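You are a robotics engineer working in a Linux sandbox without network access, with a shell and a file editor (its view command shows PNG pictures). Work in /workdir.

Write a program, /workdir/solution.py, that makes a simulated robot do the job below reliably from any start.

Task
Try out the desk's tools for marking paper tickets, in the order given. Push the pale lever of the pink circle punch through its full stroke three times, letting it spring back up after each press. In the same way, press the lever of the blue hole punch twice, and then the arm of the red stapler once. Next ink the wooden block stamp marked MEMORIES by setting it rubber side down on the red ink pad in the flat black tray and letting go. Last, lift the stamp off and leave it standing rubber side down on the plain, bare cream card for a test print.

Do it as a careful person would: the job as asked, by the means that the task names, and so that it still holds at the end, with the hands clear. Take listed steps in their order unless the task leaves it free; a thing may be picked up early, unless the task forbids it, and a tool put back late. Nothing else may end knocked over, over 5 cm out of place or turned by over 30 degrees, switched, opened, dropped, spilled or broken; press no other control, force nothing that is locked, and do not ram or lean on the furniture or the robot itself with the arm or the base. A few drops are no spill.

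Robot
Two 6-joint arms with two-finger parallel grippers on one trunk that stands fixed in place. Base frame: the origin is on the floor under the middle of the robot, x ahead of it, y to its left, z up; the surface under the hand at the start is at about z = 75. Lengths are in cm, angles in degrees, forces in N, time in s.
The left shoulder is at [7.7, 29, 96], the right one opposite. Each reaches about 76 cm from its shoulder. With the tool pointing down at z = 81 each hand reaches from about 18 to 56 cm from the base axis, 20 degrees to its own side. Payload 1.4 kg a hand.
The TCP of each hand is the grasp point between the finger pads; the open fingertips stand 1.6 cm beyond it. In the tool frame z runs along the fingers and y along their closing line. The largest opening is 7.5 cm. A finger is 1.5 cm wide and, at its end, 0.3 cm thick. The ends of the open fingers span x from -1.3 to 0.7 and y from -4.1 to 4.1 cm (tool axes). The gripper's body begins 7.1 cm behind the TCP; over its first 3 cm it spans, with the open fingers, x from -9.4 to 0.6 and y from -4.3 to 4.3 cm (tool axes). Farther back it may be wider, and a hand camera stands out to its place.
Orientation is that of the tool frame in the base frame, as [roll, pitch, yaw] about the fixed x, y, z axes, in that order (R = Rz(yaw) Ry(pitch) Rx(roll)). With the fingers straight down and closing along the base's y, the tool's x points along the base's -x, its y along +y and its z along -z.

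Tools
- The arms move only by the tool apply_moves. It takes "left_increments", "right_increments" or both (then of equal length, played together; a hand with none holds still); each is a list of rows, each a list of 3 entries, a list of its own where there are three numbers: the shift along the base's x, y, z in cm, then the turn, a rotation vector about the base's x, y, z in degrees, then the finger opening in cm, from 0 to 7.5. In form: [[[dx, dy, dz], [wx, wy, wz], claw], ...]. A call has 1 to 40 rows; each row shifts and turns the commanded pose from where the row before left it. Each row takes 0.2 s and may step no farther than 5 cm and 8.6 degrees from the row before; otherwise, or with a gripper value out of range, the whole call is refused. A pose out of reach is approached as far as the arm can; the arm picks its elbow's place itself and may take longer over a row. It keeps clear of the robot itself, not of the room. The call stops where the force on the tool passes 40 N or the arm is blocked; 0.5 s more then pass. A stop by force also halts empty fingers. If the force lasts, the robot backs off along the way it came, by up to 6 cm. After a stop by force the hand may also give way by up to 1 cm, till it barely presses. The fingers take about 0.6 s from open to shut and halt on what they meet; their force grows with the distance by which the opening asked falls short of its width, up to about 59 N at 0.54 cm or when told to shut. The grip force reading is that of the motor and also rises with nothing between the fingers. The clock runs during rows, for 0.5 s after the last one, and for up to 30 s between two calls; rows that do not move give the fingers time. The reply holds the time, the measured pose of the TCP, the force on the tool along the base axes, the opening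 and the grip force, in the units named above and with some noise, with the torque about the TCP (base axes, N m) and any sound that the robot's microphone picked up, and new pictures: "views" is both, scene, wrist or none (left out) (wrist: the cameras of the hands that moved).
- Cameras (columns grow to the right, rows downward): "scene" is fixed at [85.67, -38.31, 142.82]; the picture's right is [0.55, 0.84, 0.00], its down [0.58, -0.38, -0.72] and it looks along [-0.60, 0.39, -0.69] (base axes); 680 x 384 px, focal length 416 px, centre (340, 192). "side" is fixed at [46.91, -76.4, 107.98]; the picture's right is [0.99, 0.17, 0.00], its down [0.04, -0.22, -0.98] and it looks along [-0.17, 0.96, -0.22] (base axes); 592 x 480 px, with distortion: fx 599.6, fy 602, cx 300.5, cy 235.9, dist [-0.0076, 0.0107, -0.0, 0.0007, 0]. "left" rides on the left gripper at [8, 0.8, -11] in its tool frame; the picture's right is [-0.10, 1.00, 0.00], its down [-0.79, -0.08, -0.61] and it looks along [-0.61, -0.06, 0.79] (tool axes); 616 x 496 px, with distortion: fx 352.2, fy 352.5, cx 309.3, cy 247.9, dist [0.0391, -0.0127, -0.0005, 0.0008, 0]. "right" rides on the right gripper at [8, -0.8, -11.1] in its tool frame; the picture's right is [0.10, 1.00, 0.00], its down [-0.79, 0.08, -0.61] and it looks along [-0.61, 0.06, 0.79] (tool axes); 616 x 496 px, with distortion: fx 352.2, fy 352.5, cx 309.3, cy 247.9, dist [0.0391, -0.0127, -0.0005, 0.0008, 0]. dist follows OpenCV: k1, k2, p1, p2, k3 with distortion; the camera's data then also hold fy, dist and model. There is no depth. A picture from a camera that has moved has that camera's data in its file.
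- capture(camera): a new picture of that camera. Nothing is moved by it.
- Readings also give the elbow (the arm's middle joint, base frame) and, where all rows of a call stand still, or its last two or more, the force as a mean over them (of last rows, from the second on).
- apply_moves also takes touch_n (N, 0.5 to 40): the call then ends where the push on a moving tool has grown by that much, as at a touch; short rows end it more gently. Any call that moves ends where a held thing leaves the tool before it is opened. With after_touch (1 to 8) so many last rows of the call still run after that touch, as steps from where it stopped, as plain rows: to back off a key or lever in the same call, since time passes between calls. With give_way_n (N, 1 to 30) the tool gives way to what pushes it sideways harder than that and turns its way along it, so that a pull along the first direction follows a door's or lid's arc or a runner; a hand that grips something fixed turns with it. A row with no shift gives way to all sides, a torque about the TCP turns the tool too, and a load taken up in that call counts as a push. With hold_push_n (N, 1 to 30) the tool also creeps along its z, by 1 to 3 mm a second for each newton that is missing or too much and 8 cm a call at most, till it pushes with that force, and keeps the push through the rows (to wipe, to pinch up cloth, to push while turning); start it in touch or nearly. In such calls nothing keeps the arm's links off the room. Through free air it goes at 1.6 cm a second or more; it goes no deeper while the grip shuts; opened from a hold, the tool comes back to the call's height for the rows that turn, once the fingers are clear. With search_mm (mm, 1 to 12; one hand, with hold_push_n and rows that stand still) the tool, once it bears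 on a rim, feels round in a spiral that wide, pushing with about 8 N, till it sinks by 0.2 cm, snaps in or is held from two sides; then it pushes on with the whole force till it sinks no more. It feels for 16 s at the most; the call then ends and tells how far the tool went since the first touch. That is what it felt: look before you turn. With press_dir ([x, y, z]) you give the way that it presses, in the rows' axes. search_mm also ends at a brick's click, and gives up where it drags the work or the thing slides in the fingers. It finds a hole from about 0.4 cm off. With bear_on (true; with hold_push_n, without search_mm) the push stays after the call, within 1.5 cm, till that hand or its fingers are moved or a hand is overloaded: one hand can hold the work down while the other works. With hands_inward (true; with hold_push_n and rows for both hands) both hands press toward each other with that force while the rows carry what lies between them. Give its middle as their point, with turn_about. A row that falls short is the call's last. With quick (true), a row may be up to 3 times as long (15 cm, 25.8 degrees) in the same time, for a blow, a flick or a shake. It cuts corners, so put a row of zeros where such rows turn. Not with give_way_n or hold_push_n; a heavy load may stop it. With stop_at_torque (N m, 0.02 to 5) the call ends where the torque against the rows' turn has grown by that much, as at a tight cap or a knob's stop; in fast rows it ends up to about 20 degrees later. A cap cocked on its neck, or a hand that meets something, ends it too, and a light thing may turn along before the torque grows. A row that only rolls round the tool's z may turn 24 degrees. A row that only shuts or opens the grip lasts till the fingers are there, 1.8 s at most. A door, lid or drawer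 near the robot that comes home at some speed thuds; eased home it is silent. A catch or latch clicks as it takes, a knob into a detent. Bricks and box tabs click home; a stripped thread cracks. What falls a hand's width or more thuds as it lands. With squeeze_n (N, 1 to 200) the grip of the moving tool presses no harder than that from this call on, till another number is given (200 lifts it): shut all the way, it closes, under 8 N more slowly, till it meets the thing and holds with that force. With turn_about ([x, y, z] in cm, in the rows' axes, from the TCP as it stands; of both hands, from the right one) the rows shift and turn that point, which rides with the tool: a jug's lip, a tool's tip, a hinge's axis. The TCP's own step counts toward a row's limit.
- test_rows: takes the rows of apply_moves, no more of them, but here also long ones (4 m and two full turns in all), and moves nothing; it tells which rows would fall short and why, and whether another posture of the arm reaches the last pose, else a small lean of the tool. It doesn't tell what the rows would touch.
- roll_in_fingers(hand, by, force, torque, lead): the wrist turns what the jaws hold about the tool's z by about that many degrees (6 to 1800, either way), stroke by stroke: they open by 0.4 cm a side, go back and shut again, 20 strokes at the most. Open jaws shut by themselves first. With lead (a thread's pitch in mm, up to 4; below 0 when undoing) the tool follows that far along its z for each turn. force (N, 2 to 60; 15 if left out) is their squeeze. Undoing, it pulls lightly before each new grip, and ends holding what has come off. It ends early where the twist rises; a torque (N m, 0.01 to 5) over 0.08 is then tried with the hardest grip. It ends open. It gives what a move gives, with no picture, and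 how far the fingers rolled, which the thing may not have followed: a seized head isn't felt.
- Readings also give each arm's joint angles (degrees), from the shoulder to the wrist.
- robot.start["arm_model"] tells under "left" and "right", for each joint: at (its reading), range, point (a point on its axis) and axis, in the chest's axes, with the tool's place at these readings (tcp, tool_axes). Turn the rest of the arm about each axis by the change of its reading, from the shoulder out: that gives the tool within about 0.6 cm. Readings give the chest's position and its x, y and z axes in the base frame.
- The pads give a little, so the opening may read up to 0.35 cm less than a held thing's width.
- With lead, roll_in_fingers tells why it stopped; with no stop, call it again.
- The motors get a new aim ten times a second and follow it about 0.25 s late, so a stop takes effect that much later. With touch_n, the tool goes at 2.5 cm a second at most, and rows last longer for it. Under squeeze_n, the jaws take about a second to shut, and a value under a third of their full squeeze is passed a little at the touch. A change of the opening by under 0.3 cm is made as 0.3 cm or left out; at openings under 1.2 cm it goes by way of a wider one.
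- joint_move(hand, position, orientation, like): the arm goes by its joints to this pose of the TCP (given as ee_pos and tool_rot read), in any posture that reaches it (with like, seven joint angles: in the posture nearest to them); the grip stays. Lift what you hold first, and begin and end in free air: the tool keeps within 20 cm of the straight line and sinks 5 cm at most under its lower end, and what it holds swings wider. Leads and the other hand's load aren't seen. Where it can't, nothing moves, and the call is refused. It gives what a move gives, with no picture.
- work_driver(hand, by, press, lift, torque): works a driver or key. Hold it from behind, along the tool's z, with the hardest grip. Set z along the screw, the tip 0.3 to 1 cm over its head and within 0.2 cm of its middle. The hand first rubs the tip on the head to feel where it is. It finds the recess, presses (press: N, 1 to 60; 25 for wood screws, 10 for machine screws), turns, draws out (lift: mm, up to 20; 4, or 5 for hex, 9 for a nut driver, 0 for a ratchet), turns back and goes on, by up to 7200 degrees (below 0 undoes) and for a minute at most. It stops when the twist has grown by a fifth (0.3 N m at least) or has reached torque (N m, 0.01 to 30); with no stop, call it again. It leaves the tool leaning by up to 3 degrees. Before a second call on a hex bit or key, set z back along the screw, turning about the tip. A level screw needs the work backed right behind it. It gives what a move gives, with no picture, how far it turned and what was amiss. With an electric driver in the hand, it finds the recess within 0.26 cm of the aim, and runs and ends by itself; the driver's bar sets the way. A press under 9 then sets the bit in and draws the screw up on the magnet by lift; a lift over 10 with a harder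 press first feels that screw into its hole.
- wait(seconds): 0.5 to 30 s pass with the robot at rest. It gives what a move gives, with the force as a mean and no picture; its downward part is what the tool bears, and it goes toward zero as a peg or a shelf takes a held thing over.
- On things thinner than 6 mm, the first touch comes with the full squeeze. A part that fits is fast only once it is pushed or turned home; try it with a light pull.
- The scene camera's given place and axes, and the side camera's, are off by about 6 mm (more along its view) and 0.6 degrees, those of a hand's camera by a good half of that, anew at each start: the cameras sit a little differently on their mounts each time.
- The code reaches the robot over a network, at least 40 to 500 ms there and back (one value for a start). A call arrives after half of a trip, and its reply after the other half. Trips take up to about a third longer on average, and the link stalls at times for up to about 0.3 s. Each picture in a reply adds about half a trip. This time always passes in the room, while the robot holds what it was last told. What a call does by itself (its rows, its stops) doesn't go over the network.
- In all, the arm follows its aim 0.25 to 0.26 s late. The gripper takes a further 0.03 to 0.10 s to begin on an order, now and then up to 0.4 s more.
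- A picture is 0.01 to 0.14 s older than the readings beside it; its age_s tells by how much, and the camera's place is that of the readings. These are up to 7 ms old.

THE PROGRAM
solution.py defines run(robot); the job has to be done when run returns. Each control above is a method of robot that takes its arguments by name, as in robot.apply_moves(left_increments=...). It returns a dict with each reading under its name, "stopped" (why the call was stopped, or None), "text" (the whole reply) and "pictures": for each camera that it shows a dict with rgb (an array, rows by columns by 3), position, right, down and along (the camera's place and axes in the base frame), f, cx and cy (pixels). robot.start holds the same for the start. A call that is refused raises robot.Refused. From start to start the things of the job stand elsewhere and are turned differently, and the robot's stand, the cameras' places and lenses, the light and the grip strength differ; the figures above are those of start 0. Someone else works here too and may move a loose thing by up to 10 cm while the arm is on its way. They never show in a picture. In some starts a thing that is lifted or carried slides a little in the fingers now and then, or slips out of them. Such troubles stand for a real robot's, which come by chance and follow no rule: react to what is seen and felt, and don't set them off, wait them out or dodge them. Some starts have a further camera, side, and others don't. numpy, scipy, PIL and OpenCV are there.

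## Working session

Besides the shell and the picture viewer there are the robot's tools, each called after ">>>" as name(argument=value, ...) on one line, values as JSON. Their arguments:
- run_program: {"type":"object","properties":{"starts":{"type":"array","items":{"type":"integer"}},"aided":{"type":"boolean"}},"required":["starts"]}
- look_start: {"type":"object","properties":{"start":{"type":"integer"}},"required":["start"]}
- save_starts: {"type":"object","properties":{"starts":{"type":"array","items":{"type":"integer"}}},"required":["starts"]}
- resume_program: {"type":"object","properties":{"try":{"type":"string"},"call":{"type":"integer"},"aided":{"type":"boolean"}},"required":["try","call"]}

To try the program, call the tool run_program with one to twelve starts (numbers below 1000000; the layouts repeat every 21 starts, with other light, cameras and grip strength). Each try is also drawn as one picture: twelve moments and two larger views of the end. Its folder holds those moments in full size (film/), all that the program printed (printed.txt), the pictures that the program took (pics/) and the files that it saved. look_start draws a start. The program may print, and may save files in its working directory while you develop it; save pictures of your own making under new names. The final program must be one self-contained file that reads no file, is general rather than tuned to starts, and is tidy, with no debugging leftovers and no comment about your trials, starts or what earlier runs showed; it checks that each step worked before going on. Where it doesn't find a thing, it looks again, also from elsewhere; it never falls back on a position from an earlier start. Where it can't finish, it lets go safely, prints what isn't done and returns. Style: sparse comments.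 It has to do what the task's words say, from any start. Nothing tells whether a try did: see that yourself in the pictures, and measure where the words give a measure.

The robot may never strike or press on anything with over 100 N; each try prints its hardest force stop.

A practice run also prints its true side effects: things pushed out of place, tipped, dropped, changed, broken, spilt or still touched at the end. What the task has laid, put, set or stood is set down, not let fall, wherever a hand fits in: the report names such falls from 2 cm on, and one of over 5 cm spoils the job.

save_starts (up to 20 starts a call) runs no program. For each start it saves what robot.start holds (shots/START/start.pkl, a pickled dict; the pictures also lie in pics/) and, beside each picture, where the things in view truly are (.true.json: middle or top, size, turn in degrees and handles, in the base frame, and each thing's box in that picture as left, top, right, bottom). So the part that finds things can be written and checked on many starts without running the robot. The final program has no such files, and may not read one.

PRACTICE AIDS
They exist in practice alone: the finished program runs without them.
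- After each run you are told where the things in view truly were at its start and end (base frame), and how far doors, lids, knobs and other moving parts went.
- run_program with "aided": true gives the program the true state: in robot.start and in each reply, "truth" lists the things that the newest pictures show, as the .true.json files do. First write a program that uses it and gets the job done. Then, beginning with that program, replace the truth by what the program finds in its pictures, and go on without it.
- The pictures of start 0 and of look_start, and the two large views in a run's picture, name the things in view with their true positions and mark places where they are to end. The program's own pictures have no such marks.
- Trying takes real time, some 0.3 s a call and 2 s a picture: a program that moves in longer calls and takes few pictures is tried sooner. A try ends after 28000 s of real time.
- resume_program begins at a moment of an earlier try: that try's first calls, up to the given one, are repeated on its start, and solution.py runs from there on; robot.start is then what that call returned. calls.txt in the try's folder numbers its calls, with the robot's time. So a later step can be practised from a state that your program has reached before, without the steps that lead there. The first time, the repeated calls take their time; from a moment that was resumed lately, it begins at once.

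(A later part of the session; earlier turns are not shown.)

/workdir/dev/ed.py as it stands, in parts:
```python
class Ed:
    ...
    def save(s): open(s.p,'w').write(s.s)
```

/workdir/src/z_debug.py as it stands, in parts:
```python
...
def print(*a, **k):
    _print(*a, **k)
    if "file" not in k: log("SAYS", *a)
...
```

>>> run_program(starts=[2016,2018,2020,2022,2024,2026,2028,2030,2032,2034])

```text
start 2016: the program ran to its end; ended at 404 s after 214 calls; force stops 0; side effects: none; picture: runs/029_start2016/film.png
truly, at the start (base frame, cm): punch lever middle [44.5, -5.0, 80.8], turned to -14.0 degrees (shut -14.0, open 0.0); hole punch lever middle [43.0, -22.0, 80.8], turned to -0.0 degrees (shut 0.0, open 16.0); stapler arm middle [42.0, 9.9, 79.1], turned to -0.0 degrees (shut 0.0, open 9.0); rubber stamp middle [32.0, 9.4, 76.2], turned 145.0 degrees; red ink pad middle [45.7, 26.4, 75.8], turned -137.0 degrees; card middle [57.5, -10.5, 75.0], turned 89.0 degrees; punch ram middle [44.0, -5.0, 78.8], slid to 1.22 (shut -0.1, open 1.4); card strip middle [41.2, -7.0, 76.2], turned -90.0 degrees; circle punch middle [42.9, -5.0, 77.5], turned -90.0 degrees; hole punch middle [44.0, -22.0, 76.9], turned -90.0 degrees; stapler middle [42.0, 10.0, 76.6], turned -90.0 degrees; self-adhesive button middle [66.5, -18.5, 75.3], turned -40.0 degrees; self-adhesive button middle [67.0, -8.5, 75.3], turned -90.0 degrees; self-adhesive button middle [67.5, -13.5, 75.3], turned -65.0 degrees; card strip middle [58.0, -36.5, 75.0], turned -93.0 degrees; self-adhesive button middle [62.1, 27.5, 75.4], turned -70.0 degrees
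truly, at the end (base frame, cm): punch lever middle [44.6, -5.0, 80.8], turned to -14.0 degrees (shut -14.0, open 0.0); hole punch lever middle [43.0, -22.0, 80.8], turned to -0.0 degrees (shut 0.0, open 16.0); stapler arm middle [42.0, 9.8, 79.1], turned to -0.0 degrees (shut 0.0, open 9.0); rubber stamp middle [58.0, -10.5, 76.3], turned -98.0 degrees; red ink pad middle [45.7, 26.2, 75.8], turned -137.0 degrees; card middle [57.8, -10.2, 75.0], turned 89.0 degrees; hole punch middle [44.1, -22.0, 76.9], turned -90.0 degrees; black paper offcut middle [56.6, 58.6, 75.0], its own corners [[52.5, 59.3, 75.0], [55.8, 55.1, 75.0], [60.4, 57.5, 75.0], [57.6, 62.7, 75.0]], 100% lying open; card strip middle [58.0, -36.5, 75.0], turned -93.0 degrees; film strip paper middle [59.3, 54.0, 75.0], its own corners [[56.6, 54.8, 75.0], [57.7, 51.6, 75.0], [62.0, 53.1, 75.0], [61.0, 56.4, 75.0]], 100% lying open; paper camera middle [59.3, 56.2, 75.2], its own corners [[57.5, 58.4, 75.2], [56.4, 55.8, 75.2], [61.1, 54.0, 75.2], [62.2, 56.5, 75.3]], 100% lying open; white tape roll middle [59.4, 61.8, 75.7], turned -90.0 degrees; starry paper card middle [58.8, 62.6, 75.1], its own corners [[56.7, 66.1, 75.1], [56.2, 58.6, 75.1], [61.0, 59.1, 75.2], [61.2, 66.6, 75.2]], 100% lying open; paper ticket middle [59.5, 61.9, 75.2], its own corners [[57.6, 62.7, 75.2], [59.5, 59.7, 75.2], [61.4, 61.0, 75.3], [59.4, 64.0, 75.2]], 100% lying open
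truly, parts that move: punch lever turns from -14 (shut) to 0 (open) degrees: -14 at the start, -14 to 0 on the way, -14 at the end; hole punch lever turns from 0 (shut) to 16 (open) degrees: -0 at the start, -0 to 16 on the way, -0 at the end; stapler arm turns from 0 (shut) to 9 (open) degrees: -0 at the start, -0 to 9 on the way, -0 at the end; punch ram slides from -1 (shut) to 14 (open) mm: 12.2 at the start, -0 to 12.2 on the way, 12.2 at the end
Trying again: the stamp has slid in the fingers.

start 2018: the program ran to its end; ended at 379 s after 212 calls; force stops 1, the hardest at 40 N; side effects: none; picture: runs/029_start2018/film.png
truly, at the start (base frame, cm): punch lever middle [44.5, -5.0, 80.8], turned to -14.0 degrees (shut -14.0, open 0.0); hole punch lever middle [43.0, -22.0, 80.8], turned to -0.0 degrees (shut 0.0, open 16.0); stapler arm middle [42.0, 9.9, 79.1], turned to -0.0 degrees (shut 0.0, open 9.0); rubber stamp middle [27.1, 27.2, 76.2], turned -20.0 degrees; red ink pad middle [46.9, 34.2, 75.8], turned 81.0 degrees; card middle [58.3, -17.5, 75.0], turned 112.0 degrees; stapler middle [42.0, 10.0, 76.6], turned -90.0 degrees; punch ram middle [44.0, -5.0, 78.8], slid to 1.22 (shut -0.1, open 1.4); circle punch middle [42.8, -5.0, 77.5], turned -90.0 degrees; card strip middle [41.2, -7.0, 76.2], turned -90.0 degrees; hole punch middle [44.0, -22.0, 76.9], turned -90.0 degrees; card strip middle [58.0, -36.5, 75.0], turned -93.0 degrees; self-adhesive button middle [62.1, 27.5, 75.4], turned -70.0 degrees; short piece of twine middle [64.1, 28.7, 75.3]; heart sticker middle [65.3, 25.0, 75.2], turned -90.0 degrees
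truly, at the end (base frame, cm): punch lever middle [44.6, -5.0, 80.8], turned to -14.0 degrees (shut -14.0, open 0.0); hole punch lever middle [43.0, -22.0, 80.8], turned to -0.0 degrees (shut 0.0, open 16.0); stapler arm middle [42.0, 9.8, 79.1], turned to -0.0 degrees (shut 0.0, open 9.0); rubber stamp middle [58.8, -17.7, 76.3], turned -106.0 degrees; red ink pad middle [47.1, 34.1, 75.8], turned 81.0 degrees; card middle [58.6, -17.3, 75.0], turned 112.0 degrees; hole punch middle [44.0, -22.0, 76.9], turned -90.0 degrees; card strip middle [58.0, -36.5, 75.0], turned -93.0 degrees; black paper offcut middle [56.6, 58.6, 75.0], its own corners [[52.5, 59.2, 75.0], [55.8, 55.1, 75.0], [60.4, 57.5, 75.0], [57.6, 62.7, 75.0]], 100% lying open; film strip paper middle [59.3, 53.9, 75.0], its own corners [[56.6, 54.8, 75.0], [57.7, 51.6, 75.0], [62.0, 53.1, 75.0], [61.0, 56.3, 75.0]], 100% lying open; paper camera middle [59.3, 56.2, 75.2], its own corners [[57.5, 58.4, 75.2], [56.4, 55.8, 75.2], [61.1, 53.9, 75.2], [62.2, 56.5, 75.3]], 100% lying open; starry paper card middle [58.8, 62.6, 75.1], its own corners [[56.7, 66.1, 75.1], [56.3, 58.6, 75.1], [61.0, 59.1, 75.2], [61.2, 66.6, 75.2]], 100% lying open; white tape roll middle [59.5, 61.8, 75.7], turned -90.0 degrees; paper ticket middle [59.5, 61.9, 75.2], its own corners [[57.6, 62.7, 75.2], [59.6, 59.7, 75.2], [61.4, 61.0, 75.3], [59.4, 64.0, 75.2]], 100% lying open
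truly, parts that move: punch lever turns from -14 (shut) to 0 (open) degrees: -14 at the start, -14 to 0 on the way, -14 at the end; hole punch lever turns from 0 (shut) to 16 (open) degrees: -0 at the start, -0 to 16 on the way, -0 at the end; stapler arm turns from 0 (shut) to 9 (open) degrees: -0 at the start, -0 to 9 on the way, -0 at the end; punch ram slides from -1 (shut) to 14 (open) mm: 12.2 at the start, -0 to 12.2 on the way, 12.2 at the end

start 2020: the program ran to its end; ended at 338 s after 189 calls; force stops 0; side effects: none; picture: runs/029_start2020/film.png
truly, at the start (base frame, cm): punch lever middle [44.5, -5.0, 80.8], turned to -14.0 degrees (shut -14.0, open 0.0); hole punch lever middle [43.0, -22.0, 80.8], turned to -0.0 degrees (shut 0.0, open 16.0); stapler arm middle [42.0, 9.9, 79.1], turned to -0.0 degrees (shut 0.0, open 9.0); rubber stamp middle [28.2, 10.9, 76.2], turned 119.0 degrees; red ink pad middle [42.6, 22.9, 75.8], turned -167.0 degrees; card middle [60.0, -0.7, 75.0], turned 155.0 degrees; stapler middle [42.0, 10.0, 76.6], turned -90.0 degrees; punch ram middle [44.0, -5.0, 78.8], slid to 1.22 (shut -0.1, open 1.4); circle punch middle [42.8, -5.0, 77.5], turned -90.0 degrees; card strip middle [41.2, -7.0, 76.2], turned -90.0 degrees; hole punch middle [44.0, -22.0, 76.9], turned -90.0 degrees; card strip middle [58.0, -36.5, 75.0], turned -93.0 degrees; self-adhesive button middle [62.1, 27.5, 75.4], turned -70.0 degrees; short piece of twine middle [64.1, 28.7, 75.3]
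truly, at the end (base frame, cm): punch lever middle [44.6, -5.0, 80.8], turned to -14.0 degrees (shut -14.0, open 0.0); hole punch lever middle [43.0, -22.0, 80.8], turned to -0.0 degrees (shut 0.0, open 16.0); stapler arm middle [42.0, 9.8, 79.1], turned to -0.0 degrees (shut 0.0, open 9.0); rubber stamp middle [60.1, -0.8, 76.3], turned 133.0 degrees; red ink pad middle [42.6, 23.0, 75.8], turned -167.0 degrees; card middle [60.1, -0.9, 75.0], turned 156.0 degrees; hole punch middle [44.1, -22.0, 76.9], turned -90.0 degrees; card strip middle [58.0, -36.5, 75.0], turned -93.0 degrees; black paper offcut middle [56.6, 58.6, 75.0], its own corners [[52.5, 59.2, 75.0], [55.8, 55.1, 75.0], [60.4, 57.5, 75.0], [57.6, 62.7, 75.0]], 100% lying open; film strip paper middle [59.3, 53.9, 75.0], its own corners [[56.6, 54.8, 75.0], [57.7, 51.6, 75.0], [62.0, 53.1, 75.0], [61.0, 56.3, 75.0]], 100% lying open; paper camera middle [59.3, 56.2, 75.2], its own corners [[57.5, 58.4, 75.2], [56.4, 55.8, 75.2], [61.1, 53.9, 75.2], [62.2, 56.5, 75.3]], 100% lying open
truly, parts that move: punch lever turns from -14 (shut) to 0 (open) degrees: -14 at the start, -14 to 0 on the way, -14 at the end; hole punch lever turns from 0 (shut) to 16 (open) degrees: -0 at the start, -0 to 16 on the way, -0 at the end; stapler arm turns from 0 (shut) to 9 (open) degrees: -0 at the start, -0 to 9 on the way, -0 at the end; punch ram slides from -1 (shut) to 14 (open) mm: 12.2 at the start, -0 to 12.2 on the way, 12.2 at the end

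start 2022: the program ran to its end; ended at 405 s after 228 calls; force stops 0; side effects: none; picture: runs/029_start2022/film.png
truly, at the start (base frame, cm): punch lever middle [49.5, 0.0, 80.8], turned to -14.0 degrees (shut -14.0, open 0.0); hole punch lever middle [48.0, -17.0, 80.8], turned to -0.0 degrees (shut 0.0, open 16.0); stapler arm middle [47.0, 14.8, 79.1], turned to -0.0 degrees (shut 0.0, open 9.0); rubber stamp middle [30.4, 39.0, 76.2], turned -56.0 degrees; red ink pad middle [49.5, 43.0, 75.8], turned -89.0 degrees; card middle [62.9, -6.1, 75.0], turned 83.0 degrees; stapler middle [47.0, 15.0, 76.6], turned -90.0 degrees; punch ram middle [49.0, 0.0, 78.8], slid to 1.22 (shut -0.1, open 1.4); circle punch middle [47.9, 0.0, 77.5], turned -90.0 degrees; card strip middle [46.2, -2.0, 76.2], turned -90.0 degrees; hole punch middle [49.0, -17.0, 76.9], turned -90.0 degrees; card strip middle [63.0, -31.5, 75.0], turned -93.0 degrees; self-adhesive button middle [67.1, 32.5, 75.4], turned -70.0 degrees; short piece of twine middle [69.1, 33.7, 75.3]; heart sticker middle [70.3, 30.0, 75.2], turned -90.0 degrees
truly, at the end (base frame, cm): punch lever middle [49.7, 0.1, 80.8], turned to -14.0 degrees (shut -14.0, open 0.0); hole punch lever middle [48.0, -17.0, 80.8], turned to -0.0 degrees (shut 0.0, open 16.0); stapler arm middle [47.0, 14.8, 79.1], turned to -0.0 degrees (shut 0.0, open 9.0); rubber stamp middle [63.3, -6.6, 76.3], turned -111.0 degrees; red ink pad middle [49.5, 43.0, 75.8], turned -88.0 degrees; card middle [63.2, -5.8, 75.0], turned 83.0 degrees; hole punch middle [49.1, -17.0, 76.9], turned -90.0 degrees; stapler middle [47.0, 15.0, 76.6], turned -90.0 degrees
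truly, parts that move: punch lever turns from -14 (shut) to 0 (open) degrees: -14 at the start, -14 to 0 on the way, -14 at the end; hole punch lever turns from 0 (shut) to 16 (open) degrees: -0 at the start, -0 to 16 on the way, -0 at the end; stapler arm turns from 0 (shut) to 9 (open) degrees: -0 at the start, -0 to 9 on the way, -0 at the end; punch ram slides from -1 (shut) to 14 (open) mm: 12.2 at the start, -0 to 12.2 on the way, 12.2 at the end

start 2024: the program ran to its end; ended at 431 s after 202 calls; force stops 0; side effects: none; picture: runs/029_start2024/film.png
truly, at the start (base frame, cm): punch lever middle [44.5, -5.0, 80.8], turned to -14.0 degrees (shut -14.0, open 0.0); hole punch lever middle [43.0, -22.0, 80.8], turned to -0.0 degrees (shut 0.0, open 16.0); stapler arm middle [42.0, 9.9, 79.1], turned to -0.0 degrees (shut 0.0, open 9.0); rubber stamp middle [28.0, 27.9, 76.2], turned 37.0 degrees; red ink pad middle [45.2, 29.3, 75.8], turned -145.0 degrees; card middle [58.4, -1.4, 75.0], turned 115.0 degrees; stapler middle [42.0, 10.0, 76.6], turned -90.0 degrees; hole punch middle [44.0, -22.0, 76.9], turned -90.0 degrees; punch ram middle [44.0, -5.0, 78.8], slid to 1.22 (shut -0.1, open 1.4); circle punch middle [42.8, -5.0, 77.5], turned -90.0 degrees; card strip middle [41.2, -7.0, 76.2], turned -90.0 degrees; self-adhesive button middle [62.1, 27.5, 75.4], turned -70.0 degrees; card strip middle [58.0, -36.5, 75.0], turned -93.0 degrees; short piece of twine middle [64.1, 28.7, 75.3]; heart sticker middle [65.3, 25.0, 75.2], turned -90.0 degrees; long piece of twine middle [67.8, 16.9, 75.5]
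truly, at the end (base frame, cm): punch lever middle [44.6, -5.0, 80.8], turned to -14.0 degrees (shut -14.0, open 0.0); hole punch lever middle [43.0, -22.0, 80.8], turned to -0.0 degrees (shut 0.0, open 16.0); stapler arm middle [42.0, 9.8, 79.1], turned to -0.0 degrees (shut 0.0, open 9.0); rubber stamp middle [58.7, -1.4, 76.3], turned -65.0 degrees; red ink pad middle [44.5, 30.0, 75.8], turned -141.0 degrees; card middle [58.4, -1.4, 75.0], turned 116.0 degrees; hole punch middle [44.1, -22.0, 76.9], turned -90.0 degrees; card strip middle [58.0, -36.5, 75.0], turned -93.0 degrees
truly, parts that move: punch lever turns from -14 (shut) to 0 (open) degrees: -14 at the start, -14 to 0 on the way, -14 at the end; hole punch lever turns from 0 (shut) to 16 (open) degrees: -0 at the start, -0 to 16 on the way, -0 at the end; stapler arm turns from 0 (shut) to 9 (open) degrees: -0 at the start, -0 to 9 on the way, -0 at the end; punch ram slides from -1 (shut) to 14 (open) mm: 12.2 at the start, -0 to 12.2 on the way, 12.2 at the end

start 2026: the program ran to its end; ended at 432 s after 271 calls; force stops 0; side effects: none; picture: runs/029_start2026/film.png
truly, at the start (base frame, cm): punch lever middle [44.5, 0.0, 80.8], turned to -14.0 degrees (shut -14.0, open 0.0); hole punch lever middle [43.0, -17.0, 80.8], turned to -0.0 degrees (shut 0.0, open 16.0); stapler arm middle [42.0, 14.9, 79.1], turned to -0.0 degrees (shut 0.0, open 9.0); rubber stamp middle [25.3, 31.9, 76.2], turned 156.0 degrees; red ink pad middle [47.4, 30.0, 75.8], turned -143.0 degrees; card middle [59.4, 1.3, 75.0], turned -54.0 degrees; card strip middle [41.2, -2.0, 76.2], turned -90.0 degrees; punch ram middle [44.0, 0.0, 78.8], slid to 1.22 (shut -0.1, open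 1.4); circle punch middle [42.9, 0.0, 77.5], turned -90.0 degrees; hole punch middle [44.0, -17.0, 76.9], turned -90.0 degrees; stapler middle [42.0, 15.0, 76.6], turned -90.0 degrees; self-adhesive button middle [62.1, 32.5, 75.4], turned -70.0 degrees; short piece of twine middle [64.1, 33.7, 75.3]; heart sticker middle [65.3, 30.0, 75.2], turned -90.0 degrees; long piece of twine middle [67.8, 22.0, 75.5]
truly, at the end (base frame, cm): punch lever middle [44.6, 0.0, 80.8], turned to -14.0 degrees (shut -14.0, open 0.0); hole punch lever middle [43.0, -17.0, 80.8], turned to -0.0 degrees (shut 0.0, open 16.0); stapler arm middle [42.0, 14.8, 79.1], turned to -0.0 degrees (shut 0.0, open 9.0); rubber stamp middle [59.0, 1.4, 76.3], turned 133.0 degrees; red ink pad middle [46.8, 30.2, 75.8], turned -134.0 degrees; card middle [59.4, 1.3, 75.0], turned -54.0 degrees; hole punch middle [44.1, -17.0, 76.9], turned -90.0 degrees; card strip middle [58.0, -31.5, 75.0], turned -93.0 degrees; stapler middle [42.0, 15.0, 76.6], turned -90.0 degrees; black paper offcut middle [56.6, 63.6, 75.0], its own corners [[52.5, 64.3, 75.0], [55.8, 60.1, 75.0], [60.4, 62.5, 75.0], [57.6, 67.7, 75.0]], 100% lying open; film strip paper middle [59.3, 59.0, 75.0], its own corners [[56.6, 59.8, 75.0], [57.7, 56.6, 75.0], [62.0, 58.1, 75.0], [61.0, 61.4, 75.0]], 100% lying open
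truly, parts that move: punch lever turns from -14 (shut) to 0 (open) degrees: -14 at the start, -14 to 0 on the way, -14 at the end; hole punch lever turns from 0 (shut) to 16 (open) degrees: -0 at the start, -0 to 16 on the way, -0 at the end; stapler arm turns from 0 (shut) to 9 (open) degrees: -0 at the start, -0 to 9 on the way, -0 at the end; punch ram slides from -1 (shut) to 14 (open) mm: 12.2 at the start, -0 to 12.2 on the way, 12.2 at the end
Trying again: the stamp has slid in the fingers.
Trying again: the stamp has slid in the fingers.
Trying again: the stamp needs a new grip.

start 2028: the program ran to its end; ended at 399 s after 188 calls; force stops 1, the hardest at 40 N; side effects: none; picture: runs/029_start2028/film.png
truly, at the start (base frame, cm): punch lever middle [39.5, 0.0, 80.8], turned to -14.0 degrees (shut -14.0, open 0.0); hole punch lever middle [38.0, -17.0, 80.8], turned to -0.0 degrees (shut 0.0, open 16.0); stapler arm middle [37.0, 14.9, 79.1], turned to -0.0 degrees (shut 0.0, open 9.0); rubber stamp middle [31.1, 15.0, 76.2], turned -98.0 degrees; red ink pad middle [33.8, 36.0, 75.8], turned -162.0 degrees; card middle [54.5, -16.4, 75.0], turned -111.0 degrees; punch ram middle [39.0, 0.0, 78.8], slid to 1.22 (shut -0.1, open 1.4); card strip middle [36.2, -2.0, 76.2], turned -90.0 degrees; hole punch middle [39.0, -17.0, 76.9], turned -90.0 degrees; stapler middle [37.0, 15.0, 76.6], turned -90.0 degrees; circle punch middle [37.9, 0.0, 77.5], turned -90.0 degrees; self-adhesive button middle [57.1, 32.5, 75.4], turned -70.0 degrees; short piece of twine middle [59.1, 33.7, 75.3]; heart sticker middle [60.3, 30.0, 75.2], turned -90.0 degrees; long piece of twine middle [62.8, 22.0, 75.5]; card strip middle [53.0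, -31.5, 75.0], turned -93.0 degrees
truly, at the end (base frame, cm): punch lever middle [39.6, 0.0, 80.8], turned to -14.0 degrees (shut -14.0, open 0.0); hole punch lever middle [38.0, -17.0, 80.8], turned to -0.0 degrees (shut 0.0, open 16.0); stapler arm middle [37.0, 14.8, 79.1], turned to -0.0 degrees (shut 0.0, open 9.0); rubber stamp middle [54.1, -16.9, 76.3], turned -126.0 degrees; red ink pad middle [33.9, 36.0, 75.8], turned -162.0 degrees; card middle [54.7, -16.5, 75.0], turned -107.0 degrees; hole punch middle [39.1, -17.0, 76.9], turned -90.0 degrees; card strip middle [53.0, -31.5, 75.0], turned -93.0 degrees; stapler middle [37.0, 15.0, 76.6], turned -90.0 degrees; film strip paper middle [54.3, 59.0, 75.0], its own corners [[51.6, 59.8, 75.0], [52.7, 56.6, 75.0], [57.0, 58.1, 75.0], [56.0, 61.4, 75.0]], 100% lying open; black paper offcut middle [51.6, 63.6, 75.0], its own corners [[47.5, 64.3, 75.0], [50.8, 60.1, 75.0], [55.4, 62.5, 75.0], [52.6, 67.7, 75.0]], 100% lying open; paper camera middle [54.3, 61.2, 75.2], its own corners [[52.5, 63.4, 75.2], [51.4, 60.8, 75.2], [56.1, 59.0, 75.2], [57.2, 61.5, 75.3]], 100% lying open; self-adhesive button middle [57.1, 32.5, 75.4], turned -70.0 degrees; short piece of twine middle [59.1, 33.7, 75.3]; white tape roll middle [54.4, 66.8, 75.7], turned -90.0 degrees; starry paper card middle [53.8, 67.6, 75.1], its own corners [[51.7, 71.1, 75.1], [51.2, 63.6, 75.1], [56.0, 64.1, 75.2], [56.2, 71.6, 75.2]], 100% lying open
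truly, parts that move: punch lever turns from -14 (shut) to 0 (open) degrees: -14 at the start, -14 to 0 on the way, -14 at the end; hole punch lever turns from 0 (shut) to 16 (open) degrees: -0 at the start, -0 to 16 on the way, -0 at the end; stapler arm turns from 0 (shut) to 9 (open) degrees: -0 at the start, -0 to 9 on the way, -0 at the end; punch ram slides from -1 (shut) to 14 (open) mm: 12.2 at the start, -0 to 12.2 on the way, 12.2 at the end

start 2030: the program ran to its end; ended at 322 s after 192 calls; force stops 1, the hardest at 40 N; side effects: none; picture: runs/029_start2030/film.png
truly, at the start (base frame, cm): punch lever middle [44.5, -5.0, 80.8], turned to -14.0 degrees (shut -14.0, open 0.0); hole punch lever middle [43.0, -22.0, 80.8], turned to -0.0 degrees (shut 0.0, open 16.0); stapler arm middle [42.0, 9.9, 79.1], turned to -0.0 degrees (shut 0.0, open 9.0); rubber stamp middle [41.0, 33.3, 76.2], turned -110.0 degrees; red ink pad middle [44.7, 23.9, 75.8], turned 169.0 degrees; card middle [56.9, -5.7, 75.0], turned 83.0 degrees; stapler middle [42.0, 10.0, 76.6], turned -90.0 degrees; hole punch middle [44.0, -22.0, 76.9], turned -90.0 degrees; card strip middle [58.0, -36.5, 75.0], turned -93.0 degrees; punch ram middle [44.0, -5.0, 78.8], slid to 1.22 (shut -0.1, open 1.4); circle punch middle [42.8, -5.0, 77.5], turned -90.0 degrees; card strip middle [41.2, -7.0, 76.2], turned -90.0 degrees; self-adhesive button middle [62.1, 27.5, 75.4], turned -70.0 degrees; short piece of twine middle [64.1, 28.7, 75.3]; heart sticker middle [65.3, 25.0, 75.2], turned -90.0 degrees
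truly, at the end (base frame, cm): punch lever middle [44.6, -5.0, 80.8], turned to -14.0 degrees (shut -14.0, open 0.0); hole punch lever middle [43.0, -22.0, 80.8], turned to -0.0 degrees (shut 0.0, open 16.0); stapler arm middle [42.0, 9.8, 79.1], turned to -0.0 degrees (shut 0.0, open 9.0); rubber stamp middle [57.2, -5.1, 76.3], turned 97.0 degrees; red ink pad middle [44.7, 24.1, 75.8], turned 169.0 degrees; card middle [57.2, -6.1, 75.0], turned 81.0 degrees; hole punch middle [44.1, -22.0, 76.9], turned -90.0 degrees; card strip middle [58.0, -36.5, 75.0], turned -93.0 degrees
truly, parts that move: punch lever turns from -14 (shut) to 0 (open) degrees: -14 at the start, -14 to 0 on the way, -14 at the end; hole punch lever turns from 0 (shut) to 16 (open) degrees: -0 at the start, -0 to 16 on the way, -0 at the end; stapler arm turns from 0 (shut) to 9 (open) degrees: -0 at the start, -0 to 9 on the way, -0 at the end; punch ram slides from -1 (shut) to 14 (open) mm: 12.2 at the start, -0 to 12.2 on the way, 12.2 at the end

start 2032: the program ran to its end; ended at 418 s after 208 calls; force stops 0; side effects: none; picture: runs/029_start2032/film.png
truly, at the start (base frame, cm): punch lever middle [44.5, 0.0, 80.8], turned to -14.0 degrees (shut -14.0, open 0.0); hole punch lever middle [43.0, -17.0, 80.8], turned to -0.0 degrees (shut 0.0, open 16.0); stapler arm middle [42.0, 14.9, 79.1], turned to -0.0 degrees (shut 0.0, open 9.0); rubber stamp middle [29.8, 29.6, 76.2], turned 51.0 degrees; red ink pad middle [47.6, 31.4, 75.8], turned 12.0 degrees; card middle [60.0, 3.4, 75.0], turned -63.0 degrees; card strip middle [41.2, -2.0, 76.2], turned -90.0 degrees; punch ram middle [44.0, 0.0, 78.8], slid to 1.22 (shut -0.1, open 1.4);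 stapler middle [42.0, 15.0, 76.6], turned -90.0 degrees; circle punch middle [42.9, 0.0, 77.5], turned -90.0 degrees; hole punch middle [44.0, -17.0, 76.9], turned -90.0 degrees; self-adhesive button middle [62.1, 32.5, 75.4], turned -70.0 degrees; short piece of twine middle [64.1, 33.7, 75.3]; heart sticker middle [65.3, 30.0, 75.2], turned -90.0 degrees; long piece of twine middle [67.8, 22.0, 75.5]; scrapbook page middle [69.6, 28.0, 75.2], turned -95.0 degrees
truly, at the end (base frame, cm): punch lever middle [44.6, -0.1, 80.8], turned to -14.0 degrees (shut -14.0, open 0.0); hole punch lever middle [43.0, -17.0, 80.8], turned to -0.0 degrees (shut 0.0, open 16.0); stapler arm middle [42.0, 14.8, 79.1], turned to -0.0 degrees (shut 0.0, open 9.0); rubber stamp middle [60.2, 3.3, 76.3], turned -64.0 degrees; red ink pad middle [47.5, 31.4, 75.8], turned 12.0 degrees; card middle [60.1, 3.4, 75.0], turned -63.0 degrees; hole punch middle [44.1, -17.0, 76.9], turned -90.0 degrees; stapler middle [42.0, 15.0, 76.6], turned -90.0 degrees; card strip middle [58.0, -31.5, 75.0], turned -93.0 degrees; black paper offcut middle [56.6, 63.6, 75.0], its own corners [[52.5, 64.3, 75.0], [55.8, 60.1, 75.0], [60.4, 62.5, 75.0], [57.6, 67.7, 75.0]], 100% lying open; film strip paper middle [59.3, 59.0, 75.0], its own corners [[56.6, 59.8, 75.0], [57.7, 56.6, 75.0], [62.0, 58.1, 75.0], [61.0, 61.4, 75.0]], 100% lying open; paper camera middle [59.3, 61.2, 75.2], its own corners [[57.5, 63.4, 75.2], [56.4, 60.8, 75.2], [61.1, 59.0, 75.2], [62.2, 61.5, 75.3]], 100% lying open
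truly, parts that move: punch lever turns from -14 (shut) to 0 (open) degrees: -14 at the start, -14 to 0 on the way, -14 at the end; hole punch lever turns from 0 (shut) to 16 (open) degrees: -0 at the start, -0 to 16 on the way, -0 at the end; stapler arm turns from 0 (shut) to 9 (open) degrees: -0 at the start, -0 to 9 on the way, -0 at the end; punch ram slides from -1 (shut) to 14 (open) mm: 12.2 at the start, -0 to 12.2 on the way, 12.2 at the end
Trying again: the stamp has been moved.

start 2034: the program ran to its end; ended at 346 s after 191 calls; force stops 0; side effects: none; picture: runs/029_start2034/film.png
truly, at the start (base frame, cm): punch lever middle [44.5, -10.0, 80.8], turned to -14.0 degrees (shut -14.0, open 0.0); hole punch lever middle [43.0, -27.0, 80.8], turned to -0.0 degrees (shut 0.0, open 16.0); stapler arm middle [42.0, 4.9, 79.1], turned to -0.0 degrees (shut 0.0, open 9.0); rubber stamp middle [40.3, 30.8, 76.2], turned -157.0 degrees; red ink pad middle [43.1, 21.4, 75.8], turned 34.0 degrees; card middle [60.6, -12.2, 75.0], turned 94.0 degrees; stapler middle [42.0, 5.0, 76.6], turned -90.0 degrees; hole punch middle [44.0, -27.0, 76.9], turned -90.0 degrees; punch ram middle [44.0, -10.0, 78.8], slid to 1.22 (shut -0.1, open 1.4); circle punch middle [42.8, -10.0, 77.5], turned -90.0 degrees; card strip middle [41.2, -12.0, 76.2], turned -90.0 degrees; card strip middle [58.0, -41.5, 75.0], turned -93.0 degrees; self-adhesive button middle [62.1, 22.5, 75.4], turned -70.0 degrees; short piece of twine middle [64.1, 23.7, 75.3]; heart sticker middle [65.3, 20.0, 75.2], turned -90.0 degrees; long piece of twine middle [67.8, 11.9, 75.5]
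truly, at the end (base frame, cm): punch lever middle [44.6, -10.0, 80.8], turned to -14.0 degrees (shut -14.0, open 0.0); hole punch lever middle [43.0, -27.0, 80.8], turned to -0.0 degrees (shut 0.0, open 16.0); stapler arm middle [42.0, 4.8, 79.1], turned to -0.0 degrees (shut 0.0, open 9.0); rubber stamp middle [60.7, -12.2, 76.3], turned -108.0 degrees; red ink pad middle [43.1, 21.2, 75.8], turned 34.0 degrees; card middle [60.8, -12.0, 75.0], turned 93.0 degrees; hole punch middle [44.1, -27.0, 76.9], turned -90.0 degrees; card strip middle [58.0, -41.5, 75.0], turned -93.0 degrees; card strip middle [41.2, -12.0, 76.2], turned -90.0 degrees; punch ram middle [44.1, -10.0, 78.8], slid to 1.22 (shut -0.1, open 1.4)
truly, parts that move: punch lever turns from -14 (shut) to 0 (open) degrees: -14 at the start, -14 to 0 on the way, -14 at the end; hole punch lever turns from 0 (shut) to 16 (open) degrees: -0 at the start, -0 to 16 on the way, -0 at the end; stapler arm turns from 0 (shut) to 9 (open) degrees: -0 at the start, -0 to 9 on the way, -0 at the end; punch ram slides from -1 (shut) to 14 (open) mm: 12.2 at the start, -0 to 12.2 on the way, 12.2 at the end
```

```bash
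cd /workdir && python3 -c "
from PIL import Image
im=Image.open('runs/029_start2026/film.png');print(im.size);im.thumbnail((1400,1400));im.save('view/f.png')" && head -c 2500 runs/029_start2026/calls.txt && ls runs/029_start2026 runs/029_start2026/pics | head -70
```

```text
(1280, 1000)
1 0.4 s capture
2 7.3 s apply_moves
3 12.5 s apply_moves
4 15.7 s apply_moves
5 18.9 s apply_moves
6 19.9 s wait
7 20.0 s capture
8 21.6 s apply_moves
9 22.6 s wait
10 22.7 s capture
11 24.0 s apply_moves
12 25.6 s apply_moves
13 27.1 s apply_moves
14 28.7 s apply_moves
15 30.3 s apply_moves
16 31.8 s apply_moves
17 34.2 s apply_moves
18 36.5 s apply_moves
19 38.5 s apply_moves
20 40.5 s apply_moves
21 42.4 s apply_moves
22 44.4 s apply_moves
23 46.3 s apply_moves
24 48.3 s apply_moves
25 50.9 s apply_moves
26 52.2 s apply_moves
27 53.4 s apply_moves
28 54.4 s wait
29 54.5 s capture
30 56.1 s apply_moves
31 57.1 s apply_moves
32 58.6 s apply_moves
33 60.2 s apply_moves
34 61.8 s apply_moves
35 63.3 s apply_moves
36 65.7 s apply_moves
37 68.0 s apply_moves
38 70.4 s apply_moves
39 72.3 s apply_moves
40 74.3 s apply_moves
41 76.3 s apply_moves
42 78.2 s apply_moves
43 80.2 s apply_moves
44 82.6 s apply_moves
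45 83.9 s apply_moves
46 85.1 s apply_moves
47 86.2 s wait
48 86.2 s capture
49 87.8 s apply_moves
50 88.7 s apply_moves
51 90.3 s apply_moves
52 91.8 s apply_moves
53 93.4 s apply_moves
54 95.0 s apply_moves
55 97.3 s apply_moves
56 99.7 s apply_moves
57 102.0 s apply_moves
58 104.0 s apply_moves
59 106.0 s apply_moves
60 107.9 s apply_moves
61 109.9 s apply_moves
62 112.2 s apply_moves
63 113.6 s apply_moves
64 115.4 s apply_moves
65 123.8 s apply_moves
66 129.1 s apply_moves
67 131.4 s apply_moves
68 132.5 s wait
69 132.6 s capture
70 134.4 s apply_moves
71 135.4 s apply_moves
72 136.4 s wait
73 136.5 s capture
74 137.9 s apply_moves
75 138.9 s apply_moves
76 140.4 s apply_moves
77 142.0 s apply_moves
78 143.6 s apply_moves
79 145.9 s apply_moves
80 148.3 s apply_moves
81 150.3 s apply_moves
82 152.2 s apply_moves
83 154.2 s apply_moves
84 155.5 s apply_moves
85 156.8 s apply_moves
86 157.8 s wait
87 157.9 s capture
88 159.3 s apply_moves
89 160.5 s apply_moves
90 162.0 s apply_moves
91 163.6 s apply_moves
92 165.2 s apply_moves
93 167.5 s apply_moves
94 170.0 s apply_moves
95 171.9 s apply_moves
96 173.9 s apply_moves
97 176.0 s apply_moves
98 178.0 s apply_moves
99 180.1 s apply_moves
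100 181.5 s apply_moves
101 186.7 s apply_moves
102 191.6 s apply_moves
103 194.4 s apply_moves
104 195.4 s wait
105 195.5 s capture
106 197.1 s apply_moves
107 198.0 s apply_moves
108 199.1 s wait
109 199.1 s capture
110 200.8 s apply_moves
111 202.3 s apply_moves
112 203.9 s apply_moves
113 205.4 s apply_moves
114 207.8 s apply_moves
115 210.2 s apply_moves
116 212.5runs/029_start2026:
calls.txt
film
film.png
pics
printed.txt
solution.py

runs/029_start2026/pics:
000_left.json
000_left.png
000_right.json
000_right.png
000_scene.json
000_scene.png
000_side.json
000_side.png
001_scene.json
001_scene.png
010_left.json
010_left.png
013_left.json
013_left.png
038_left.json
038_left.png
062_left.json
062_left.png
089_right.json
089_right.png
093_right.json
093_right.png
110_right.json
110_right.png
131_left.json
131_left.png
136_left.json
136_left.png
151_left.json
151_left.png
156_left.json
156_left.png
163_left.json
163_left.png
166_left.json
166_left.png
171_left.json
171_left.png
173_left.json
173_left.png
189_left.json
189_left.png
193_left.json
193_left.png
198_left.json
198_left.png
206_left.json
206_left.png
210_left.json
210_left.png
216_left.json
216_left.png
219_left.json
219_left.png
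223_left.json
223_left.png
227_left.json
227_left.png
232_left.json
232_left.png
234_left.json
```

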